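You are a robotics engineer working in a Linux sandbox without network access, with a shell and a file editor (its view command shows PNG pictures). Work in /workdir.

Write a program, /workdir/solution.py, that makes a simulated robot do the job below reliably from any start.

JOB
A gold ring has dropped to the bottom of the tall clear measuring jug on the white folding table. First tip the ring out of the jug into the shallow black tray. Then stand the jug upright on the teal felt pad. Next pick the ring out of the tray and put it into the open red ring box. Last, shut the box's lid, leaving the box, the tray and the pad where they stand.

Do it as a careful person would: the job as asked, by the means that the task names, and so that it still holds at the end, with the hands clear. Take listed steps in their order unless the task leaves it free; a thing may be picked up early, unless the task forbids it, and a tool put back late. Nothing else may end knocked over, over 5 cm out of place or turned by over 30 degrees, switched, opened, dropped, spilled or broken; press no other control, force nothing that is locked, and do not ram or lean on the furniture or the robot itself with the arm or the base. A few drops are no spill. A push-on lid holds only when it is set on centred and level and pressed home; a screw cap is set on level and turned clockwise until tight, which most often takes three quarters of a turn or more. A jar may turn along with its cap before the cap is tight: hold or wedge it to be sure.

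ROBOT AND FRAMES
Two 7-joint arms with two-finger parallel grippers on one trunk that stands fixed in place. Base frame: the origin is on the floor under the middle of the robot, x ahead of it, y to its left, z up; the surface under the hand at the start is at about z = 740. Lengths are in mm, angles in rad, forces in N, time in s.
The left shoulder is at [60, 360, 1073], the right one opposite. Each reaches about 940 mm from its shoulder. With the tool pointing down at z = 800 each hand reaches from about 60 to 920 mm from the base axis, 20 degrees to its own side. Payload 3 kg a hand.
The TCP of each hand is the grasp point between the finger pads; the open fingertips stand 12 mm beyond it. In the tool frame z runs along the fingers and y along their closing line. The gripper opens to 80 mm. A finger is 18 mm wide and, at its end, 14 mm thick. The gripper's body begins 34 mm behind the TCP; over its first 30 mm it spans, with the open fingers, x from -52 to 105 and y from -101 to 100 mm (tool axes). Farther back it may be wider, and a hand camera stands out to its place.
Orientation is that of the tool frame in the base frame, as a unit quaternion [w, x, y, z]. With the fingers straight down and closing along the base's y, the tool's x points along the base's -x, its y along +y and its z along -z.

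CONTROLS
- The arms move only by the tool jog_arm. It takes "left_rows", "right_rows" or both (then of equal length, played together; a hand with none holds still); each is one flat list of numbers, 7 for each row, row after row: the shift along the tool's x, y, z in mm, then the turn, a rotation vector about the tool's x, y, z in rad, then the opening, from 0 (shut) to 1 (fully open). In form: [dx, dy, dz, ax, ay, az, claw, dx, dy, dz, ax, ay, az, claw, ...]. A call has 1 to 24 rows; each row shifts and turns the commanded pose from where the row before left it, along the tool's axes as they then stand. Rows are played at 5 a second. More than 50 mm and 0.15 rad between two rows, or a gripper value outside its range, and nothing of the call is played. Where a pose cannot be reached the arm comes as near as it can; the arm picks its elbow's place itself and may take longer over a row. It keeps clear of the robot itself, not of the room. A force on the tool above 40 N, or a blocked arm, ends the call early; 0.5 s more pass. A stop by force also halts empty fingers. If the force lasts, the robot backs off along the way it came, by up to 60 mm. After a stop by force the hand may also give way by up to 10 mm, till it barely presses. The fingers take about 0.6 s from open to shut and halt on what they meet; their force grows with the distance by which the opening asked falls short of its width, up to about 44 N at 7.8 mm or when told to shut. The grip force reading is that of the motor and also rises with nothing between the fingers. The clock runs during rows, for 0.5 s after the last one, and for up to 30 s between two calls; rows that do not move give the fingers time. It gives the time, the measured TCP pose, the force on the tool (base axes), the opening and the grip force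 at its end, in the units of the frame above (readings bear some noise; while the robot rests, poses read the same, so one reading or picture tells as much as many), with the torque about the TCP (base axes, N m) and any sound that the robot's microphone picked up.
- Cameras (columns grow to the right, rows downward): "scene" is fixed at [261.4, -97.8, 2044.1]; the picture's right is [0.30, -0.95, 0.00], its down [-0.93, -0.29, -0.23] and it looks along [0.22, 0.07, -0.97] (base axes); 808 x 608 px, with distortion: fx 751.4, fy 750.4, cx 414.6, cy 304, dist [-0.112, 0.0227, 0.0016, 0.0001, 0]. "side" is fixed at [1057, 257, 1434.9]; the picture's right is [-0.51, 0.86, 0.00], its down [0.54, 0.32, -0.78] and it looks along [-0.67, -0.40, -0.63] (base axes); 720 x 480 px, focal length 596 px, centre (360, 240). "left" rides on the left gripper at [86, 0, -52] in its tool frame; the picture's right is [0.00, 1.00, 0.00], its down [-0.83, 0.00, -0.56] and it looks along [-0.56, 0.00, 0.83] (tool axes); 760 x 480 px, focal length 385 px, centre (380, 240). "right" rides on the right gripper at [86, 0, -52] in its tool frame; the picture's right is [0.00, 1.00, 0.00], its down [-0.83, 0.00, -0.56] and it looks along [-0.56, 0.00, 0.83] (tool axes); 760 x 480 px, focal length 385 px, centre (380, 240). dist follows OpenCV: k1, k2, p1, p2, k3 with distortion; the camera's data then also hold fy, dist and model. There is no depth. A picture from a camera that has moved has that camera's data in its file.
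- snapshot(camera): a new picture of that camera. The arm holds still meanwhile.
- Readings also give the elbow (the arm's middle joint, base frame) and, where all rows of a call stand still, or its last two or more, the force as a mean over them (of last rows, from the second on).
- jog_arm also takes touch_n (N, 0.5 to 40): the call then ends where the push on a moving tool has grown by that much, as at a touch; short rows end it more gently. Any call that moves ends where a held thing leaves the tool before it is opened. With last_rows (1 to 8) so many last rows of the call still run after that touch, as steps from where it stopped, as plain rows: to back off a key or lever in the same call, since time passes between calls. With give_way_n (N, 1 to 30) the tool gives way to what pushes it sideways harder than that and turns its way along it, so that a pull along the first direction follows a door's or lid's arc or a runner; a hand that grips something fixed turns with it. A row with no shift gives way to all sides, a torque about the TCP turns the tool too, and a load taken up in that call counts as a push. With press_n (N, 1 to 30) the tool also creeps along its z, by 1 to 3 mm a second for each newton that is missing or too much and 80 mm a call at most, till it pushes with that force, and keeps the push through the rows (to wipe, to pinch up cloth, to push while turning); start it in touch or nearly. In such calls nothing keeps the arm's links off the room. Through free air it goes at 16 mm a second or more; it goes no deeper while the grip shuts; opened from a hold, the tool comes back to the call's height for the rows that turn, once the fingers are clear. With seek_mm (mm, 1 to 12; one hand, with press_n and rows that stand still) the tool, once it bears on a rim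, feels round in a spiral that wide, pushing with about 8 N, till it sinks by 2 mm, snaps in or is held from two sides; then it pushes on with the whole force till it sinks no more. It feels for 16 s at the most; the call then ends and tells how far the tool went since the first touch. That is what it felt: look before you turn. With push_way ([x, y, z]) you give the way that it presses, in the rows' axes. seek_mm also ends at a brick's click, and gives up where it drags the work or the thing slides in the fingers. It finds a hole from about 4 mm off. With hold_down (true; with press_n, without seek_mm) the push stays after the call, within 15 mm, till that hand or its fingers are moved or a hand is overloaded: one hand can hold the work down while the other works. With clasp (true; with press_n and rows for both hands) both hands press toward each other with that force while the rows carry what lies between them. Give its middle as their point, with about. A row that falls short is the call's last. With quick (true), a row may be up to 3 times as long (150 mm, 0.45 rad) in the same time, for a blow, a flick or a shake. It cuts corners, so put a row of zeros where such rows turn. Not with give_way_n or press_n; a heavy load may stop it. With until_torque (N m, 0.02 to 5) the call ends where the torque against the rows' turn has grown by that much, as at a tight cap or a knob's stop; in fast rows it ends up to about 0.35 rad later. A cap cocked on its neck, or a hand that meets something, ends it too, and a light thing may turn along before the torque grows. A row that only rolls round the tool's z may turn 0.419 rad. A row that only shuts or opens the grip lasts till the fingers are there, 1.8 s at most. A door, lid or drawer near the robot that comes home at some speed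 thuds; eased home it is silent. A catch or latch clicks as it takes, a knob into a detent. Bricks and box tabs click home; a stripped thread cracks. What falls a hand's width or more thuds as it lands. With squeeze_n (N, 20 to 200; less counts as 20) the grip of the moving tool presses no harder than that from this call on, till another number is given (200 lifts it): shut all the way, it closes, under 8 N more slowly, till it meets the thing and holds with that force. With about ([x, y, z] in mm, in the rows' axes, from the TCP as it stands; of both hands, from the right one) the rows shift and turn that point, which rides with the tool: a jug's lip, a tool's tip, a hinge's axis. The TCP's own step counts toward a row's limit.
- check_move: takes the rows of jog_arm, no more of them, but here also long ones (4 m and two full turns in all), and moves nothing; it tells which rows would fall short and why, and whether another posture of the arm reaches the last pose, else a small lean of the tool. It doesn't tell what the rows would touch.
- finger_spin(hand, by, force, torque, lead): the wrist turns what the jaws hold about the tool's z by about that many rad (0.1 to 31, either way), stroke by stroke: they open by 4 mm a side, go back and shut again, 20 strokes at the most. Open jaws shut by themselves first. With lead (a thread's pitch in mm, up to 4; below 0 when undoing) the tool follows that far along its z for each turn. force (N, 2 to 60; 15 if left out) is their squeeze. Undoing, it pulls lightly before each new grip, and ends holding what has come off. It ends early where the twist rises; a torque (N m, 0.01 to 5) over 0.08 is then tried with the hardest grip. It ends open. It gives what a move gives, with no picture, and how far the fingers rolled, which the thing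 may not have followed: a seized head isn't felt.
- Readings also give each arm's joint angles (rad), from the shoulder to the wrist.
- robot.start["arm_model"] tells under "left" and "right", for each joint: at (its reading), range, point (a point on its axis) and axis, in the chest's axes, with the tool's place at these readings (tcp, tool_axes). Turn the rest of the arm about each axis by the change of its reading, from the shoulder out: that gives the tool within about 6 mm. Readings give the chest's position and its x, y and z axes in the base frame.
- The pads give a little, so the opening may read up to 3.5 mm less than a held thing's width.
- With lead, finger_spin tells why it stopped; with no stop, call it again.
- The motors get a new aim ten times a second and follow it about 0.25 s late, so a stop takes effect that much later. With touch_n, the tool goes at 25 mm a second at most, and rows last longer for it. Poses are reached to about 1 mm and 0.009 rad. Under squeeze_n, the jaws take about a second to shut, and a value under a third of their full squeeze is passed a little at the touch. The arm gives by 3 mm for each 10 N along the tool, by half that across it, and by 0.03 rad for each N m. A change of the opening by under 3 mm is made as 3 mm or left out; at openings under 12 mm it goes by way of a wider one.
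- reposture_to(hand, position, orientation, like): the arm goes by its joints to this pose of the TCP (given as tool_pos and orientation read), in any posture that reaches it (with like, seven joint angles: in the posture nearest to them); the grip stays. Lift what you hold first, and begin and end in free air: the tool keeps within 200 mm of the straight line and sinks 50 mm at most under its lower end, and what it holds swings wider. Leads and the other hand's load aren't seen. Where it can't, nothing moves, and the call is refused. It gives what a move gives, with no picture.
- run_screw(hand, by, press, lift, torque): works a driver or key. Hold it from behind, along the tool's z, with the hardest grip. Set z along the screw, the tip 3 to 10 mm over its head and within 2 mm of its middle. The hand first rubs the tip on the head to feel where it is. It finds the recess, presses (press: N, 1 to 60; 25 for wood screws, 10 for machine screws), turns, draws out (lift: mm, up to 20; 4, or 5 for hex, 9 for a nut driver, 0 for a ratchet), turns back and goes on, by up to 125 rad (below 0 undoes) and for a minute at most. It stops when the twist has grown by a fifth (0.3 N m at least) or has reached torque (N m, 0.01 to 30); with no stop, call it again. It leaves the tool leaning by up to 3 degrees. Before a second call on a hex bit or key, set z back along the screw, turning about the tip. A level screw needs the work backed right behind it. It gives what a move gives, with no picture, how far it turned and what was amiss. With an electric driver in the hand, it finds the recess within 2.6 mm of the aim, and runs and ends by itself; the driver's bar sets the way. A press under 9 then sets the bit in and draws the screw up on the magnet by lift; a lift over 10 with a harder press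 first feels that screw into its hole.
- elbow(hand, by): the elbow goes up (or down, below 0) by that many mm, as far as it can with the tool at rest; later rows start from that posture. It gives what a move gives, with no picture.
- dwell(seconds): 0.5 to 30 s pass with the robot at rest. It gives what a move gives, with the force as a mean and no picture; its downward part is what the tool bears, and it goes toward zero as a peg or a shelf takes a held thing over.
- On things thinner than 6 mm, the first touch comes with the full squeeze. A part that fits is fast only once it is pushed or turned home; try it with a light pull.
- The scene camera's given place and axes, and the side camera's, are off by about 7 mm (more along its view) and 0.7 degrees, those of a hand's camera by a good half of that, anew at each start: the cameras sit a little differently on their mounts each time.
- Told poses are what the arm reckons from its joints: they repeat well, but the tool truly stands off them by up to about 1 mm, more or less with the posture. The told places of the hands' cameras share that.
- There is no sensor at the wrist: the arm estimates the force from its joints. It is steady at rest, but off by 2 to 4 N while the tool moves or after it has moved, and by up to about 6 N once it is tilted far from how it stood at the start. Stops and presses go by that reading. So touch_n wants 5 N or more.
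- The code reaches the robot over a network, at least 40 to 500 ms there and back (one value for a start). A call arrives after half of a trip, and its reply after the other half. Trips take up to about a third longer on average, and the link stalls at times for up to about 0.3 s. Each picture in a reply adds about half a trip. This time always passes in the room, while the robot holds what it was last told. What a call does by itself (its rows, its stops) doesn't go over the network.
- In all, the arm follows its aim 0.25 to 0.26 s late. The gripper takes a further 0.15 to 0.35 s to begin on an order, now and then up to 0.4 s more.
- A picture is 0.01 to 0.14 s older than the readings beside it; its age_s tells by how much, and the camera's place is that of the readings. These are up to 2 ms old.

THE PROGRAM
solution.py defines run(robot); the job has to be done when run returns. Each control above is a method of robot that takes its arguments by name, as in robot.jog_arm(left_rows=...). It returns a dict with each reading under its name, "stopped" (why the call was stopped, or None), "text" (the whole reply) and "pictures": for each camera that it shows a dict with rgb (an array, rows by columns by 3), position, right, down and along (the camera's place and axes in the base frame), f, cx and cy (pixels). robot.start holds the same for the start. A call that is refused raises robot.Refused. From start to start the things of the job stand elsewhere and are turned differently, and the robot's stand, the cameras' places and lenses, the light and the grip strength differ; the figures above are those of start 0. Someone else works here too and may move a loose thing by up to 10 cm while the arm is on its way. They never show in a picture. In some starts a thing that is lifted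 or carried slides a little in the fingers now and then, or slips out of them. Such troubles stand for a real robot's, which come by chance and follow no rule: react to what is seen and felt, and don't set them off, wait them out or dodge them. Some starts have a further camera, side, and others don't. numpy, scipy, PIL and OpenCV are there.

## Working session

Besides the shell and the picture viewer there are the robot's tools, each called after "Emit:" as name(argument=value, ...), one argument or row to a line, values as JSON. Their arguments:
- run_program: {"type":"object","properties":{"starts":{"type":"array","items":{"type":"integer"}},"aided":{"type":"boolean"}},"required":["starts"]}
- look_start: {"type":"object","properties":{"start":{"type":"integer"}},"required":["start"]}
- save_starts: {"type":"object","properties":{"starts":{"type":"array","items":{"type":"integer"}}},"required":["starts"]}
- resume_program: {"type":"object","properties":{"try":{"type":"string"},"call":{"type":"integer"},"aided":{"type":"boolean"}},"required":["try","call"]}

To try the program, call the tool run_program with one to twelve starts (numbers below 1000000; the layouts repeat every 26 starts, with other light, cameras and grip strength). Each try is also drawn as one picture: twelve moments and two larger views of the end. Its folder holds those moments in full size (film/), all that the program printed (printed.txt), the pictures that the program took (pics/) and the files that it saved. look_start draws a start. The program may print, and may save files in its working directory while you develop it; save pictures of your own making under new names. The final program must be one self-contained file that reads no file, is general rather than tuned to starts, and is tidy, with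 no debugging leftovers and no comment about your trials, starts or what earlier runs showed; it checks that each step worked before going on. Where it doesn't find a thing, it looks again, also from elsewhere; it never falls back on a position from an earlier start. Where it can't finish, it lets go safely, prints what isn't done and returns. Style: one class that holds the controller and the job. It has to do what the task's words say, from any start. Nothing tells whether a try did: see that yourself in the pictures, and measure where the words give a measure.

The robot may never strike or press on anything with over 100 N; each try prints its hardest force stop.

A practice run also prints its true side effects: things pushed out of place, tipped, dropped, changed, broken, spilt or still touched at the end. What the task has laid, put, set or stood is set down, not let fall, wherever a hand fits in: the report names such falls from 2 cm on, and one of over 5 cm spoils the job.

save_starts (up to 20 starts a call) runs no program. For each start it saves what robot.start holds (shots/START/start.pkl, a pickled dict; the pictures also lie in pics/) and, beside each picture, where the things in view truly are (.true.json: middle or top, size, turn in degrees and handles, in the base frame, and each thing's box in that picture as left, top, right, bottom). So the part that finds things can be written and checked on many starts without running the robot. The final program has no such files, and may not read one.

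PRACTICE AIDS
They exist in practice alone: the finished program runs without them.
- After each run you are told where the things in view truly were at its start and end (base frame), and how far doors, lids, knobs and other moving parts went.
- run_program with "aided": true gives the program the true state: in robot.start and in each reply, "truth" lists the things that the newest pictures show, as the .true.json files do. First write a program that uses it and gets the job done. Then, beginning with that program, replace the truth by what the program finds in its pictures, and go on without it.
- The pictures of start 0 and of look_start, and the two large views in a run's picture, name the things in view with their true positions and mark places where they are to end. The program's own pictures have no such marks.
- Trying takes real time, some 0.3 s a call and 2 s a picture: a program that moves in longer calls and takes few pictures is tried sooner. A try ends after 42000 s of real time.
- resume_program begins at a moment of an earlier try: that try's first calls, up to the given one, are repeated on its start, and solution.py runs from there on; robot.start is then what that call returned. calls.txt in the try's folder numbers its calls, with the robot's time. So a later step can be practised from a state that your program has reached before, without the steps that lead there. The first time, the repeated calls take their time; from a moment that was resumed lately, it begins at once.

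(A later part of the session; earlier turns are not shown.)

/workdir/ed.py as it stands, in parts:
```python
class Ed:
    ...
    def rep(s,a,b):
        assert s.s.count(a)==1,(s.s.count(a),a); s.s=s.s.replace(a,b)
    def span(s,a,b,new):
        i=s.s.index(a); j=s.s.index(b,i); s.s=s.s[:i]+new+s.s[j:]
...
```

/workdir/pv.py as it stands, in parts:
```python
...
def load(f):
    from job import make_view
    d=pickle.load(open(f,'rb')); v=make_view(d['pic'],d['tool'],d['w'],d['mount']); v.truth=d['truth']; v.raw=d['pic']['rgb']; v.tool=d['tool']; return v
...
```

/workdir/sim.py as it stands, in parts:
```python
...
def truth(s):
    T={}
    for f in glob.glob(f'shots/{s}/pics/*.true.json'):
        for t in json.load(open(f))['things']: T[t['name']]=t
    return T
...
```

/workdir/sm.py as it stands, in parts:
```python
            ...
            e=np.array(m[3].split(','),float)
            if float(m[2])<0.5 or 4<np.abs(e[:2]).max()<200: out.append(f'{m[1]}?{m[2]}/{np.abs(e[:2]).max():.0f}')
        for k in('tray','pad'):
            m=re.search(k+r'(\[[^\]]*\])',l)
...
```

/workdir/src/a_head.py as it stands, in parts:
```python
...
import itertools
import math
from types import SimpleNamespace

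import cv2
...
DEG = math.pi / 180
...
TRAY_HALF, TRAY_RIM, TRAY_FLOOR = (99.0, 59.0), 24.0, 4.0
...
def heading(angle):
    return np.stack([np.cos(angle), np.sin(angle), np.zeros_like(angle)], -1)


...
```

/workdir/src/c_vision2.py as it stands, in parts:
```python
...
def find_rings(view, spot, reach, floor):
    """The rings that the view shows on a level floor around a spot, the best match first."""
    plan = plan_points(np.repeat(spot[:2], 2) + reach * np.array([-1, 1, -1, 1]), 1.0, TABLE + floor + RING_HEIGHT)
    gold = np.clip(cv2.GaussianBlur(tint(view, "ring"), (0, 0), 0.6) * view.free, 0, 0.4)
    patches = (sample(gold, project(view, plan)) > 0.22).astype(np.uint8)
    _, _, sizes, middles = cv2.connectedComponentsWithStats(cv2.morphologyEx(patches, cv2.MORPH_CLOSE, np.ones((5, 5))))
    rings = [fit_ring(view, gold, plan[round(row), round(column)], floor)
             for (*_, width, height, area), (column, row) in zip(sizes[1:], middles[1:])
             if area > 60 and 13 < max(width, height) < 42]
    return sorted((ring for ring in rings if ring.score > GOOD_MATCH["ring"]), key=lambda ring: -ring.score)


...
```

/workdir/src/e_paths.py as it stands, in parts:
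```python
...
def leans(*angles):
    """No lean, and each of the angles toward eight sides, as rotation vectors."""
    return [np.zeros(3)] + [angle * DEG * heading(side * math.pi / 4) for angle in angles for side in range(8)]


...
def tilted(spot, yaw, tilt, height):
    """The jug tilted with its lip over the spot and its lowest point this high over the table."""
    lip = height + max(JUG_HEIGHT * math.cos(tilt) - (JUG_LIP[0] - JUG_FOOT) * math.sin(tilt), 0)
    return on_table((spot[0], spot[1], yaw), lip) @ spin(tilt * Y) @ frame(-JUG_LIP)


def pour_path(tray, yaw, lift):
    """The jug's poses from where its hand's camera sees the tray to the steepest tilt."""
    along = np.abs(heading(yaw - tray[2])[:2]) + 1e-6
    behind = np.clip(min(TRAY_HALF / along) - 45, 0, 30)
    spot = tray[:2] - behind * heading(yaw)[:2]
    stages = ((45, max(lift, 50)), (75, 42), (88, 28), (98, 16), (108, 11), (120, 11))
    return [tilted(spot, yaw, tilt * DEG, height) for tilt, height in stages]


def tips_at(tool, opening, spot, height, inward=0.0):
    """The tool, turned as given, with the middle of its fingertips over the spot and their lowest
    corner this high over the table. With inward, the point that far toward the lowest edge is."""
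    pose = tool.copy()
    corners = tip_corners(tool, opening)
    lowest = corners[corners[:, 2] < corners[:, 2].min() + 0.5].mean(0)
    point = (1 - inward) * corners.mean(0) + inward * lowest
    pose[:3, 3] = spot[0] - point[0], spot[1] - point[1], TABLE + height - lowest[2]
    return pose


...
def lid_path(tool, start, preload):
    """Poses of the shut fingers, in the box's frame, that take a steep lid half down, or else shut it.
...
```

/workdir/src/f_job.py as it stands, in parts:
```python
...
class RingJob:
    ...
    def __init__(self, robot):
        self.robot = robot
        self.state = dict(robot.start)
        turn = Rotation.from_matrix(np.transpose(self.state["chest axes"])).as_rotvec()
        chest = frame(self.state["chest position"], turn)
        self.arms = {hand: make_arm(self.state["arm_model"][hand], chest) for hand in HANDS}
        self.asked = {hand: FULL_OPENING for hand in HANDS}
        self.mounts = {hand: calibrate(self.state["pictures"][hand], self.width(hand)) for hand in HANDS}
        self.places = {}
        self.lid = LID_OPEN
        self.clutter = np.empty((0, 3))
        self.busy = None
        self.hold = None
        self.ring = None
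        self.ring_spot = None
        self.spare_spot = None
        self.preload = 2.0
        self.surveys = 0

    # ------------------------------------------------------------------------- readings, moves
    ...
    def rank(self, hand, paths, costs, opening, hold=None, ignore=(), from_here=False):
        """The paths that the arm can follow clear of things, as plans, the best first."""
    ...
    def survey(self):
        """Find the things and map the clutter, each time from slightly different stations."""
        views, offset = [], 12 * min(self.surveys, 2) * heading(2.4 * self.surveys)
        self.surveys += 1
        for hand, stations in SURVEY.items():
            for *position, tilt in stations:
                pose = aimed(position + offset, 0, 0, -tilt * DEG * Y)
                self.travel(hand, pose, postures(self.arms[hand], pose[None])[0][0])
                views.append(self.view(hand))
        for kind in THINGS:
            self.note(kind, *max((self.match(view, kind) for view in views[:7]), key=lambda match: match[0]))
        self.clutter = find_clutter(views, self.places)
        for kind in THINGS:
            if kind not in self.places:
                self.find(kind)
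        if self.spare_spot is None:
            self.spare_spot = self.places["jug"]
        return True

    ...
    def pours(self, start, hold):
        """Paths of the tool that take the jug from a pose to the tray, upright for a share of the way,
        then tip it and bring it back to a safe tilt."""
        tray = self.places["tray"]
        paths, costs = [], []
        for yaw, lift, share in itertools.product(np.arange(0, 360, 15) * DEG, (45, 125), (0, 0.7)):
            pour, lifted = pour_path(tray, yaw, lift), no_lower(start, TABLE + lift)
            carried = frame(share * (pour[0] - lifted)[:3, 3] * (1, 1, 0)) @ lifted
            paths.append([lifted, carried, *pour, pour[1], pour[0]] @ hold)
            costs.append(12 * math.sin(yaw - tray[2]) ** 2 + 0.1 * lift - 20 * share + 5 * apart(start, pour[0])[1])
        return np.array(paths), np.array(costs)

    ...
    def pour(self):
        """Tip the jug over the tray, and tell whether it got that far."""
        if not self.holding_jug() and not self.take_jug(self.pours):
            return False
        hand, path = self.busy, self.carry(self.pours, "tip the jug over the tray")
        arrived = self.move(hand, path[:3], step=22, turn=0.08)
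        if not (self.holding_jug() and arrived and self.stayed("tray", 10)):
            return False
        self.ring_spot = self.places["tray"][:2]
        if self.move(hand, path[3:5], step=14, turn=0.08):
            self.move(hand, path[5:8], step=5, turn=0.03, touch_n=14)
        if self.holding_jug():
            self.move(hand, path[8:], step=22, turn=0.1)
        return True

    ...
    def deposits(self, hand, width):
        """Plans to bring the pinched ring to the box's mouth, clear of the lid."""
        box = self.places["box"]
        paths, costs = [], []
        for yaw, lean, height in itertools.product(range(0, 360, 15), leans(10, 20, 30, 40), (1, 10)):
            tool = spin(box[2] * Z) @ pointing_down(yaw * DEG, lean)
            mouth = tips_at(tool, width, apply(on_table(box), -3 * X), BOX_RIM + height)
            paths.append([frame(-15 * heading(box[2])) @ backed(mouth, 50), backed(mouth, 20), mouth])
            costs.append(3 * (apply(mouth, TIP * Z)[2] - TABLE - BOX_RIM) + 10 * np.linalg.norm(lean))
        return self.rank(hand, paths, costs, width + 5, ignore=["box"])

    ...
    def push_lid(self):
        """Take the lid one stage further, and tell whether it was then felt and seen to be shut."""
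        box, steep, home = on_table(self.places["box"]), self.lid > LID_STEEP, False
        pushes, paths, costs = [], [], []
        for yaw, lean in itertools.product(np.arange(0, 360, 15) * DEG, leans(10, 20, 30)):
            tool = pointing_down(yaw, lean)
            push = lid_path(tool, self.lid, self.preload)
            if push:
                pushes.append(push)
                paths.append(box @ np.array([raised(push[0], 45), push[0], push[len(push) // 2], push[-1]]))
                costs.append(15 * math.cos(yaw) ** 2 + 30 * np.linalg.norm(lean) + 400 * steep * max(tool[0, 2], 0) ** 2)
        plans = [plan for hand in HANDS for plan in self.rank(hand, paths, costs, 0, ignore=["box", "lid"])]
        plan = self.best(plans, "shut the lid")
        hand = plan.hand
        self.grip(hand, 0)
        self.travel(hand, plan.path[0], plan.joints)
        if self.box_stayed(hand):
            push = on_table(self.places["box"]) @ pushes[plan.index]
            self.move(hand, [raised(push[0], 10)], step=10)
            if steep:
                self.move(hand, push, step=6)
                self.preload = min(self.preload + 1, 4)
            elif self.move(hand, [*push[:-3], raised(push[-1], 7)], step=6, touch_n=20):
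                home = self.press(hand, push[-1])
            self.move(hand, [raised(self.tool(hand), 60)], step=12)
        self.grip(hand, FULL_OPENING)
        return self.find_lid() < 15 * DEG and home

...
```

```bash
cd /workdir && python3 - <<'EOF'
from ed import Ed
with Ed('c_vision2.py') as e:
    e.rep("cv2.MORPH_CLOSE, np.ones((5, 5))","cv2.MORPH_CLOSE, np.ones((9, 9))")
    e.rep("if area > 60 and","if area > 50 and")
with Ed('a_head.py') as e:
    e.rep('import math\n','import math\nfrom collections import Counter\n')
with Ed('e_paths.py') as e:
    e.span('def pour_path','def tips_at','''def pour_path(tray, yaw, lift, extra):
    """The jug's poses from beside the tray to the steepest tilt. With extra, it stays that many mm
    higher and tips that many degrees farther."""
    along = np.abs(heading(yaw - tray[2])[:2]) + 1e-6
    behind = np.clip(min(TRAY_HALF / along) - 45, 0, 30)
    spot = tray[:2] - behind * heading(yaw)[:2]
    stages = ((45, max(lift, 50)), (75, 42), (88, 28), (98, 16), (108, 11), (120 + extra, 11))
    return [tilted(spot, yaw, tilt * DEG, height + extra) for tilt, height in stages]


''')
with Ed('f_job.py') as e:
    e.rep('''        self.preload = 2.0
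        self.surveys = 0
''','''        self.count = Counter()
''')
    e.rep('''12 * min(self.surveys, 2) * heading(2.4 * self.surveys)
        self.surveys += 1''','''12 * min(self.count["survey"], 2) * heading(2.4 * self.count["survey"])
        self.count["survey"] += 1''')
    e.rep("pour_path(tray, yaw, lift), no_lower","pour_path(tray, yaw, lift, extra), no_lower")
    e.rep('''        tray = self.places["tray"]
        paths, costs = [], []
        for yaw, lift, share''','''        tray, extra = self.places["tray"], 8 * min(self.count["pour"], 2)
        paths, costs = [], []
        for yaw, lift, share''')
    e.rep('''        self.ring_spot = self.places["tray"][:2]
''','''        self.ring_spot = self.places["tray"][:2]
        self.count["pour"] += 1
''')
    e.rep("lid_path(tool, self.lid, self.preload)",'lid_path(tool, self.lid, 2 + min(self.count["roll"], 2))')
    e.rep("self.preload = min(self.preload + 1, 4)",'self.count["roll"] += 1')
    e.rep("leans(10, 20, 30, 40), (1, 10)):","leans(10, 20, 30, 40), (1, 10, 21)):")
    e.rep("+ 10 * np.linalg.norm(lean))\n        return self.rank(hand, paths, costs, width + 5","+ 10 * np.linalg.norm(lean) + 45 * (height > 10))\n        return self.rank(hand, paths, costs, width + 5")
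s=open('sm.py').read()
s=s.replace("        for k in('tray','pad'):","""        m=re.search(r'w 2[\\d.]+ Fz \\S+ jug\\[\\d+, -?\\d+, 8[12]\\d, -?\\d+, (\\d+)\\]',l)
        if m and 6<int(m[1])<30: out.append('tilt'+m[1])
        for k in('tray','pad'):""").replace("if float(m[2])<0.5 or 4<np.abs(e[:2]).max()<200:","if float(m[2])<0.5 or 5<np.abs(e[:2]).max()<200:")
open('sm.py','w').write(s)
EOF
sh mk.sh; python3 - <<'EOF'
import numpy as np,job; from pv import load; from job import *
for r,ns in(('021_start57',(16,18,19)),('021_start46',(20,21))):
    for n in ns:
        v=load(f'runs/{r}/v{n}.pkl'); c=np.array(v.truth['ring']['centre'])
        print(r,n,[(round(float(x.score),2),bool(x.flat)) for x in find_rings(v,c,40,4)])
EOF
python3 sim.py 16 11 20; diff stub.py solution.py
```

```text
021_start57 16 [(0.86, False)]
021_start57 18 [(0.83, False)]
021_start57 19 [(0.91, False)]
021_start46 20 [(0.89, True)]
021_start46 21 [(0.82, True)]
16 tR35 35u1 44 pL27 bL1 0h867 sL41 sL32
11 tR43 42u1 44 pR27 bR4 4h867 sR32 sR32
20 tR35 38u1 45 pL11 bL17 sL50 sL49
```

Emit:
run_program(
  starts=[100,101,102,103,104,105,106,107,108,109,110,111],
)

```text
start 100: the program ran to its end; ended at 268 s after 120 calls; force stops 0; side effects: none; picture: runs/022_start100/film.png
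truly, at the start (base frame, mm): measuring jug middle [580.0, 165.0, 800.0], turned -90.0 degrees; parts tray middle [506.0, -93.0, 752.0], turned 125.0 degrees; felt sleeve middle [445.0, 150.0, 743.0], turned -90.0 degrees; ring middle [577.0, 180.0, 748.0], turned -90.0 degrees; ring box middle [673.0, 10.0, 754.0], turned -142.0 degrees; ring box lid middle [701.0, -26.0, 798.0], turned to 100.0 degrees (shut 0.0, open 100.0); round bag middle [830.0, -235.0, 829.0], turned -80.0 degrees; polishing cloth middle [705.0, -363.0, 741.0], its own corners [[633.0, -163.0, 741.0], [650.0, -560.0, 742.0], [769.0, -561.0, 741.0], [751.0, -164.0, 741.0]], 100% lying open; suede bag middle [856.0, -91.0, 879.0], turned -150.0 degrees; open wax tin middle [770.0, 215.0, 747.0], turned -90.0 degrees
truly, at the end (base frame, mm): measuring jug middle [452.0, 136.0, 806.0], turned -60.0 degrees; parts tray middle [506.0, -93.0, 752.0], turned 125.0 degrees; felt sleeve middle [445.0, 150.0, 743.0], turned -90.0 degrees; ring middle [670.0, 13.0, 755.0], turned 48.0 degrees; ring box middle [673.0, 10.0, 754.0], turned -142.0 degrees; ring box lid middle [673.0, 10.0, 777.0], turned to -0.0 degrees (shut 0.0, open 100.0)
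truly, parts that move: ring box lid turns from 0 (shut) to 100 (open) degrees: 100 at the start, -0 to 100 on the way, -0 at the end; powder compact lid turns from 0 (shut) to 115 (open) degrees: -0 at the start, -0 to -0 on the way, -0 at the end
The job is done.

start 101: the program ran to its end; ended at 278 s after 128 calls; force stops 0; side effects: none; picture: runs/022_start101/film.png
truly, at the start (base frame, mm): measuring jug middle [680.0, 115.0, 800.0], turned -90.0 degrees; parts tray middle [599.0, -164.0, 752.0], turned 53.0 degrees; felt sleeve middle [545.0, 100.0, 743.0], turned -90.0 degrees; ring middle [677.0, 130.0, 748.0], turned -90.0 degrees; ring box middle [819.0, 74.0, 754.0], turned -51.0 degrees; ring box lid middle [854.0, 102.0, 798.0], turned to 100.0 degrees (shut 0.0, open 100.0); round bag middle [930.0, -286.0, 829.0], turned -80.0 degrees; suede bag middle [956.0, -141.0, 879.0], turned -150.0 degrees; polishing cloth middle [805.0, -413.0, 741.0], its own corners [[733.0, -214.0, 741.0], [750.0, -610.0, 742.0], [868.0, -611.0, 741.0], [851.0, -214.0, 741.0]], 100% lying open
truly, at the end (base frame, mm): measuring jug middle [542.0, 84.0, 806.0], turned -105.0 degrees; parts tray middle [599.0, -164.0, 752.0], turned 53.0 degrees; felt sleeve middle [545.0, 100.0, 743.0], turned -90.0 degrees; ring middle [813.0, 72.0, 755.0], turned 96.0 degrees; ring box middle [818.0, 74.0, 754.0], turned -51.0 degrees; ring box lid middle [818.0, 74.0, 777.0], turned to -0.0 degrees (shut 0.0, open 100.0)
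truly, parts that move: ring box lid turns from 0 (shut) to 100 (open) degrees: 100 at the start, -0 to 100 on the way, -0 at the end; powder compact lid turns from 0 (shut) to 115 (open) degrees: -0 at the start, -0 to -0 on the way, -0 at the end
The job is done.

start 102: the program ran to its end; ended at 258 s after 118 calls; force stops 0; side effects: none; picture: runs/022_start102/film.png
truly, at the start (base frame, mm): measuring jug middle [630.0, 115.0, 800.0], turned -90.0 degrees; parts tray middle [544.0, -111.0, 752.0], turned -60.0 degrees; felt sleeve middle [495.0, 100.0, 743.0], turned -90.0 degrees; ring middle [627.0, 130.0, 748.0], turned -90.0 degrees; ring box middle [712.0, -95.0, 754.0], turned 178.0 degrees; ring box lid middle [710.0, -140.0, 798.0], turned to 100.0 degrees (shut 0.0, open 100.0)
truly, at the end (base frame, mm): measuring jug middle [496.0, 85.0, 806.0], turned -75.0 degrees; parts tray middle [544.0, -111.0, 752.0], turned -60.0 degrees; felt sleeve middle [495.0, 100.0, 743.0], turned -90.0 degrees; ring middle [713.0, -97.0, 756.0], turned 22.0 degrees; ring box middle [710.0, -97.0, 754.0], turned 177.0 degrees; ring box lid middle [710.0, -97.0, 777.0], turned to -0.0 degrees (shut 0.0, open 100.0)
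truly, parts that move: ring box lid turns from 0 (shut) to 100 (open) degrees: 100 at the start, -0 to 100 on the way, -0 at the end; powder compact lid turns from 0 (shut) to 115 (open) degrees: -0 at the start, -0 to -0 on the way, -0 at the end
The job is done.

start 103: the program ran to its end; ended at 295 s after 119 calls; force stops 0; side effects: none; picture: runs/022_start103/film.png
truly, at the start (base frame, mm): measuring jug middle [630.0, 165.0, 800.0], turned -90.0 degrees; parts tray middle [533.0, -59.0, 752.0], turned 122.0 degrees; felt sleeve middle [498.0, 176.0, 743.0], turned -180.0 degrees; ring middle [627.0, 180.0, 748.0], turned -90.0 degrees; ring box middle [701.0, -122.0, 754.0], turned -73.0 degrees; ring box lid middle [744.0, -109.0, 798.0], turned to 100.0 degrees (shut 0.0, open 100.0); open wax tin middle [820.0, 215.0, 747.0], turned -90.0 degrees
truly, at the end (base frame, mm): measuring jug middle [499.0, 163.0, 806.0], turned -60.0 degrees; parts tray middle [533.0, -59.0, 752.0], turned 122.0 degrees; felt sleeve middle [498.0, 176.0, 743.0], turned -180.0 degrees; ring middle [703.0, -124.0, 755.0], turned -100.0 degrees; ring box middle [701.0, -123.0, 754.0], turned -73.0 degrees; ring box lid middle [701.0, -123.0, 777.0], turned to -0.0 degrees (shut 0.0, open 100.0)
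truly, parts that move: ring box lid turns from 0 (shut) to 100 (open) degrees: 100 at the start, -0 to 100 on the way, -0 at the end; powder compact lid turns from 0 (shut) to 115 (open) degrees: -0 at the start, -0 to -0 on the way, -0 at the end
The job is done.

start 104: the program ran to its end; ended at 382 s after 149 calls; force stops 0; side effects: none; picture: runs/022_start104/film.png
truly, at the start (base frame, mm): measuring jug middle [630.0, 115.0, 800.0], turned -90.0 degrees; parts tray middle [536.0, -158.0, 752.0], turned -162.0 degrees; felt sleeve middle [495.0, 100.0, 743.0], turned -90.0 degrees; ring middle [627.0, 130.0, 748.0], turned -90.0 degrees; ring box middle [727.0, -148.0, 754.0], turned -61.0 degrees; ring box lid middle [767.0, -126.0, 798.0], turned to 100.0 degrees (shut 0.0, open 100.0); open wax tin middle [820.0, 165.0, 747.0], turned -90.0 degrees
truly, at the end (base frame, mm): measuring jug middle [503.0, 94.0, 806.0], turned -30.0 degrees; parts tray middle [536.0, -158.0, 752.0], turned -162.0 degrees; felt sleeve middle [495.0, 100.0, 743.0], turned -90.0 degrees; ring middle [541.0, -157.0, 748.0], turned 20.0 degrees; ring box middle [727.0, -148.0, 754.0], turned -61.0 degrees; ring box lid middle [767.0, -126.0, 798.0], turned to 100.0 degrees (shut 0.0, open 100.0)
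truly, parts that move: ring box lid turns from 0 (shut) to 100 (open) degrees: 100 at the start, 100 to 100 on the way, 100 at the end; powder compact lid turns from 0 (shut) to 115 (open) degrees: -0 at the start, -0 to -0 on the way, -0 at the end
Not done: put the ring into the box; shut the lid; see that the jug still stands on the pad

start 105: the program ran to its end; ended at 261 s after 122 calls; force stops 0; side effects: none; picture: runs/022_start105/film.png
truly, at the start (base frame, mm): measuring jug middle [680.0, 115.0, 800.0], turned -90.0 degrees; parts tray middle [583.0, -333.0, 752.0], turned -43.0 degrees; felt sleeve middle [545.0, 100.0, 743.0], turned -90.0 degrees; ring middle [677.0, 130.0, 748.0], turned -90.0 degrees; ring box middle [762.0, -54.0, 754.0], turned 156.0 degrees; ring box lid middle [744.0, -95.0, 798.0], turned to 100.0 degrees (shut 0.0, open 100.0)
truly, at the end (base frame, mm): measuring jug middle [534.0, 99.0, 806.0], turned 164.0 degrees; parts tray middle [583.0, -333.0, 752.0], turned -43.0 degrees; felt sleeve middle [545.0, 100.0, 743.0], turned -90.0 degrees; ring middle [569.0, -379.0, 747.0], turned -170.0 degrees; ring box middle [762.0, -54.0, 754.0], turned 156.0 degrees; ring box lid middle [744.0, -95.0, 798.0], turned to 100.0 degrees (shut 0.0, open 100.0)
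truly, parts that move: ring box lid turns from 0 (shut) to 100 (open) degrees: 100 at the start, 100 to 100 on the way, 100 at the end; powder compact lid turns from 0 (shut) to 115 (open) degrees: -0 at the start, -0 to -0 on the way, -0 at the end
Not done: put the ring into the box; shut the lid; see that the jug still stands on the pad

start 106: the program ran to its end; ended at 255 s after 137 calls; force stops 0; side effects: none; picture: runs/022_start106/film.png
truly, at the start (base frame, mm): measuring jug middle [630.0, 115.0, 800.0], turned -90.0 degrees; parts tray middle [500.0, -227.0, 752.0], turned 98.0 degrees; felt sleeve middle [495.0, 100.0, 743.0], turned -90.0 degrees; ring middle [627.0, 130.0, 748.0], turned -90.0 degrees; ring box middle [711.0, -111.0, 754.0], turned 15.0 degrees; ring box lid middle [699.0, -67.0, 798.0], turned to 100.0 degrees (shut 0.0, open 100.0); round bag middle [880.0, -286.0, 829.0], turned -80.0 degrees; suede bag middle [906.0, -141.0, 879.0], turned -150.0 degrees; polishing cloth middle [755.0, -413.0, 741.0], its own corners [[683.0, -213.0, 741.0], [700.0, -610.0, 742.0], [818.0, -611.0, 741.0], [801.0, -214.0, 741.0]], 100% lying open; open wax tin middle [820.0, 165.0, 747.0], turned -90.0 degrees
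truly, at the end (base frame, mm): measuring jug middle [512.0, 91.0, 806.0], turned -30.0 degrees; parts tray middle [500.0, -227.0, 752.0], turned 98.0 degrees; felt sleeve middle [495.0, 100.0, 743.0], turned -90.0 degrees; ring middle [545.0, -256.0, 753.0], turned 141.0 degrees; ring box middle [711.0, -111.0, 754.0], turned 15.0 degrees; ring box lid middle [699.0, -67.0, 798.0], turned to 100.0 degrees (shut 0.0, open 100.0)
truly, parts that move: ring box lid turns from 0 (shut) to 100 (open) degrees: 100 at the start, 100 to 100 on the way, 100 at the end; powder compact lid turns from 0 (shut) to 115 (open) degrees: -0 at the start, -0 to -0 on the way, -0 at the end
Not done: put the ring into the box; shut the lid; see that the jug still stands on the pad

start 107: the program ran to its end; ended at 286 s after 123 calls; force stops 0; side effects: none; picture: runs/022_start107/film.png
truly, at the start (base frame, mm): measuring jug middle [580.0, 165.0, 800.0], turned -90.0 degrees; parts tray middle [544.0, -183.0, 752.0], turned 83.0 degrees; felt sleeve middle [445.0, 150.0, 743.0], turned -90.0 degrees; ring middle [577.0, 180.0, 748.0], turned -90.0 degrees; ring box middle [624.0, 16.0, 754.0], turned -73.0 degrees; ring box lid middle [667.0, 29.0, 798.0], turned to 100.0 degrees (shut 0.0, open 100.0); open wax tin middle [770.0, 215.0, 747.0], turned -90.0 degrees; suede bag middle [856.0, -91.0, 879.0], turned -150.0 degrees; round bag middle [830.0, -236.0, 829.0], turned -80.0 degrees; polishing cloth middle [705.0, -363.0, 741.0], its own corners [[633.0, -163.0, 741.0], [650.0, -560.0, 742.0], [768.0, -561.0, 741.0], [751.0, -164.0, 741.0]], 100% lying open
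truly, at the end (base frame, mm): measuring jug middle [444.0, 137.0, 806.0], turned -89.0 degrees; parts tray middle [544.0, -183.0, 752.0], turned 83.0 degrees; felt sleeve middle [445.0, 150.0, 743.0], turned -90.0 degrees; ring middle [623.0, 15.0, 756.0], turned -42.0 degrees; ring box middle [625.0, 17.0, 754.0], turned -73.0 degrees; ring box lid middle [625.0, 17.0, 777.0], turned to -0.0 degrees (shut 0.0, open 100.0)
truly, parts that move: ring box lid turns from 0 (shut) to 100 (open) degrees: 100 at the start, -0 to 100 on the way, -0 at the end; powder compact lid turns from 0 (shut) to 115 (open) degrees: -0 at the start, -0 to -0 on the way, -0 at the end
The job is done.

start 108: the program ran to its end; ended at 277 s after 120 calls; force stops 0; side effects: none; picture: runs/022_start108/film.png
truly, at the start (base frame, mm): measuring jug middle [630.0, 65.0, 800.0], turned -90.0 degrees; parts tray middle [561.0, -260.0, 752.0], turned 109.0 degrees; felt sleeve middle [484.0, 107.0, 743.0], turned 165.0 degrees; ring middle [627.0, 80.0, 748.0], turned -90.0 degrees; ring box middle [787.0, -35.0, 754.0], turned -90.0 degrees; ring box lid middle [832.0, -35.0, 798.0], turned to 100.0 degrees (shut 0.0, open 100.0)
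truly, at the end (base frame, mm): measuring jug middle [486.0, 93.0, 806.0], turned -74.0 degrees; parts tray middle [561.0, -260.0, 752.0], turned 109.0 degrees; felt sleeve middle [484.0, 107.0, 743.0], turned 165.0 degrees; ring middle [782.0, -36.0, 755.0], turned 121.0 degrees; ring box middle [785.0, -35.0, 754.0], turned -90.0 degrees; ring box lid middle [785.0, -35.0, 777.0], turned to -0.0 degrees (shut 0.0, open 100.0)
truly, parts that move: ring box lid turns from 0 (shut) to 100 (open) degrees: 100 at the start, -0 to 100 on the way, -0 at the end; powder compact lid turns from 0 (shut) to 115 (open) degrees: -0 at the start, -0 to -0 on the way, -0 at the end
The job is done.

start 109: the program ran to its end; ended at 704 s after 318 calls; force stops 0; side effects: none; picture: runs/022_start109/film.png
truly, at the start (base frame, mm): measuring jug middle [580.0, 65.0, 800.0], turned -90.0 degrees; parts tray middle [466.0, -252.0, 752.0], turned 72.0 degrees; felt sleeve middle [445.0, 50.0, 743.0], turned -90.0 degrees; ring middle [577.0, 80.0, 748.0], turned -90.0 degrees; ring box middle [664.0, -216.0, 754.0], turned -73.0 degrees; ring box lid middle [707.0, -203.0, 798.0], turned to 100.0 degrees (shut 0.0, open 100.0); open wax tin middle [770.0, 115.0, 747.0], turned -90.0 degrees; foundation bottle cap middle [850.0, -45.0, 828.0], turned -90.0 degrees; foundation bottle middle [850.0, -45.0, 787.0], turned -90.0 degrees; wax sponge middle [870.0, 125.0, 753.0]; round bag middle [830.0, -335.0, 829.0], turned -80.0 degrees; polishing cloth middle [705.0, -463.0, 741.0], its own corners [[633.0, -263.0, 741.0], [650.0, -660.0, 742.0], [769.0, -661.0, 741.0], [751.0, -264.0, 741.0]], 100% lying open; suede bag middle [856.0, -191.0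, 879.0], turned -150.0 degrees
truly, at the end (base frame, mm): measuring jug middle [443.0, 38.0, 806.0], turned -89.0 degrees; parts tray middle [466.0, -252.0, 752.0], turned 72.0 degrees; felt sleeve middle [442.0, 52.0, 743.0], turned -91.0 degrees; ring middle [621.0, -228.0, 744.0], turned -140.0 degrees; ring box middle [664.0, -216.0, 754.0], turned -73.0 degrees; ring box lid middle [707.0, -203.0, 798.0], turned to 100.0 degrees (shut 0.0, open 100.0)
truly, parts that move: ring box lid turns from 0 (shut) to 100 (open) degrees: 100 at the start, 100 to 100 on the way, 100 at the end; powder compact lid turns from 0 (shut) to 115 (open) degrees: -0 at the start, -0 to -0 on the way, -0 at the end
Held up: the left arm was stopped on its way
Not done: put the ring into the box; shut the lid; see that the jug still stands on the pad

start 110: the program ran to its end; ended at 228 s after 117 calls; force stops 0; side effects: none; picture: runs/022_start110/film.png
truly, at the start (base frame, mm): measuring jug middle [630.0, 165.0, 800.0], turned -90.0 degrees; parts tray middle [624.0, -36.0, 752.0], turned 172.0 degrees; felt sleeve middle [495.0, 150.0, 743.0], turned -90.0 degrees; ring middle [627.0, 180.0, 748.0], turned -90.0 degrees; ring box middle [811.0, 109.0, 754.0], turned -169.0 degrees; ring box lid middle [819.0, 64.0, 798.0], turned to 100.0 degrees (shut 0.0, open 100.0)
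truly, at the end (base frame, mm): measuring jug middle [500.0, 135.0, 806.0], turned -75.0 degrees; parts tray middle [624.0, -36.0, 752.0], turned 172.0 degrees; felt sleeve middle [495.0, 150.0, 743.0], turned -90.0 degrees; ring middle [811.0, 108.0, 755.0], turned -138.0 degrees; ring box middle [810.0, 108.0, 754.0], turned -169.0 degrees; ring box lid middle [810.0, 108.0, 777.0], turned to -0.0 degrees (shut 0.0, open 100.0)
truly, parts that move: ring box lid turns from 0 (shut) to 100 (open) degrees: 100 at the start, -0 to 100 on the way, -0 at the end; powder compact lid turns from 0 (shut) to 115 (open) degrees: -0 at the start, -0 to -0 on the way, -0 at the end
The job is done.

start 111: the program ran to its end; ended at 256 s after 121 calls; force stops 0; side effects: none; picture: runs/022_start111/film.png
truly, at the start (base frame, mm): measuring jug middle [630.0, 115.0, 800.0], turned -90.0 degrees; parts tray middle [566.0, -161.0, 752.0], turned 86.0 degrees; felt sleeve middle [480.0, 78.0, 743.0], turned 170.0 degrees; ring middle [627.0, 130.0, 748.0], turned -90.0 degrees; ring box middle [714.0, -64.0, 754.0], turned -134.0 degrees; ring box lid middle [746.0, -96.0, 798.0], turned to 100.0 degrees (shut 0.0, open 100.0)
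truly, at the end (base frame, mm): measuring jug middle [478.0, 62.0, 806.0], turned -90.0 degrees; parts tray middle [566.0, -161.0, 752.0], turned 86.0 degrees; felt sleeve middle [480.0, 78.0, 743.0], turned 170.0 degrees; ring middle [711.0, -61.0, 755.0], turned 29.0 degrees; ring box middle [714.0, -65.0, 754.0], turned -134.0 degrees; ring box lid middle [714.0, -64.0, 777.0], turned to -0.0 degrees (shut 0.0, open 100.0)
truly, parts that move: ring box lid turns from 0 (shut) to 100 (open) degrees: 100 at the start, -0 to 100 on the way, -0 at the end; powder compact lid turns from 0 (shut) to 115 (open) degrees: -0 at the start, -0 to -0 on the way, -0 at the end
The job is done.
```

```bash
cd /workdir && python3 sm.py 022 | cut -c1-300
```

```text
100 L22 ring(-11,-2) L L t=268 The job is done.
101 L23 ring(35,-21)UP take_ring:False@77 box_ring:False@77 L L t=278 The job is done.
102 L24 ring(-1,21) jug?0.49/494 L L jug?0.47/490 t=258 The job is done.
103 L25 ring(-10,8) L L t=294 The job is done.
104 L0 ring(4,-29)UP pad?0.45/493 take_ring:False@79 box_ring:False@79 take_ring:False@89 box_ring:False@89 take_ring:False@99 box_ring:False@99 box_ring:False@117 box_ring:False@125 box_ring:False@133 box_ring:False@141 t=382 g into the box; shut the lid; see that the jug still stands on the pad
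105 L1 ring(-19,40) take_ring:False@79 box_ring:False@79 take_ring:False@86 box_ring:False@86 take_ring:False@93 box_ring:False@93 take_ring:False@100 box_ring:False@100 take_ring:False@107 box_ring:False@107 take_ring:False@114 box_ring:False@114 take_ring:False@121 box_ring:False@121 t=261 g into 
106 L2 ring(-38,-42)UP take_ring:False@82 box_ring:False@82 take_ring:False@91 box_ring:False@91 take_ring:False@100 box_ring:False@100 take_ring:False@109 box_ring:False@109 take_ring:False@118 box_ring:False@118 take_ring:False@127 box_ring:False@127 take_ring:False@136 box_ring:False@136 t=255 g 
107 L3 ring(25,25) L L t=286 The job is done.
108 L4 ring(-4,-14) L L t=277 The job is done.
109 L5 SLIP@40 jug?0.45/573 empty_jug:False@50 ring(-17,-20) box_ring:False@107 box_ring:False@115 box_ring:False@123 SLIP@124 PRINT Held up: the left arm was stopped on its way jug?0.43/782 jug?0.42/475 jug?0.47/785 pad?0.43/444 pad?0.41/435 pad?0.39/439 pad?0.22/959 box?0.21/401 box?0.33/448 ring_
110 L6 ring(-4,-23) L L t=228 The job is done.
111 L7 ring(7,19) L L t=256 The job is done.
```

```bash
cd /workdir && ls && wc -l src/*.py && cat mk.sh stub.py
```

```text
__pycache__
ba.py
ba_told.pkl
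ba_tool.pkl
clutter.pkl
crop.py
crops.py
dbg.py
devlib.py
ed.py
fing.py
job.py
kin.py
lg.sh
mk.sh
mont.py
o1.txt
o2.txt
pics
pv.py
runs
shots
sim.py
simall.sh
sm.py
solution.py
src
src_bak17
start0
stub.py
t_ik.py
t_ik2.py
tabl.py
tc.py
tc2.py
tc3.py
tr.py
tr2.py
tv.py
v
wrap.py
  181 src/a_head.py
  199 src/b_vision.py
  113 src/c_vision2.py
  158 src/d_arm.py
   94 src/e_paths.py
  725 src/f_job.py
 1470 total
cd /workdir; cat src/*.py > job.py
import sys; sys.path.insert(0,'/workdir')
import wrap
def run(robot): wrap.launch(robot)
```

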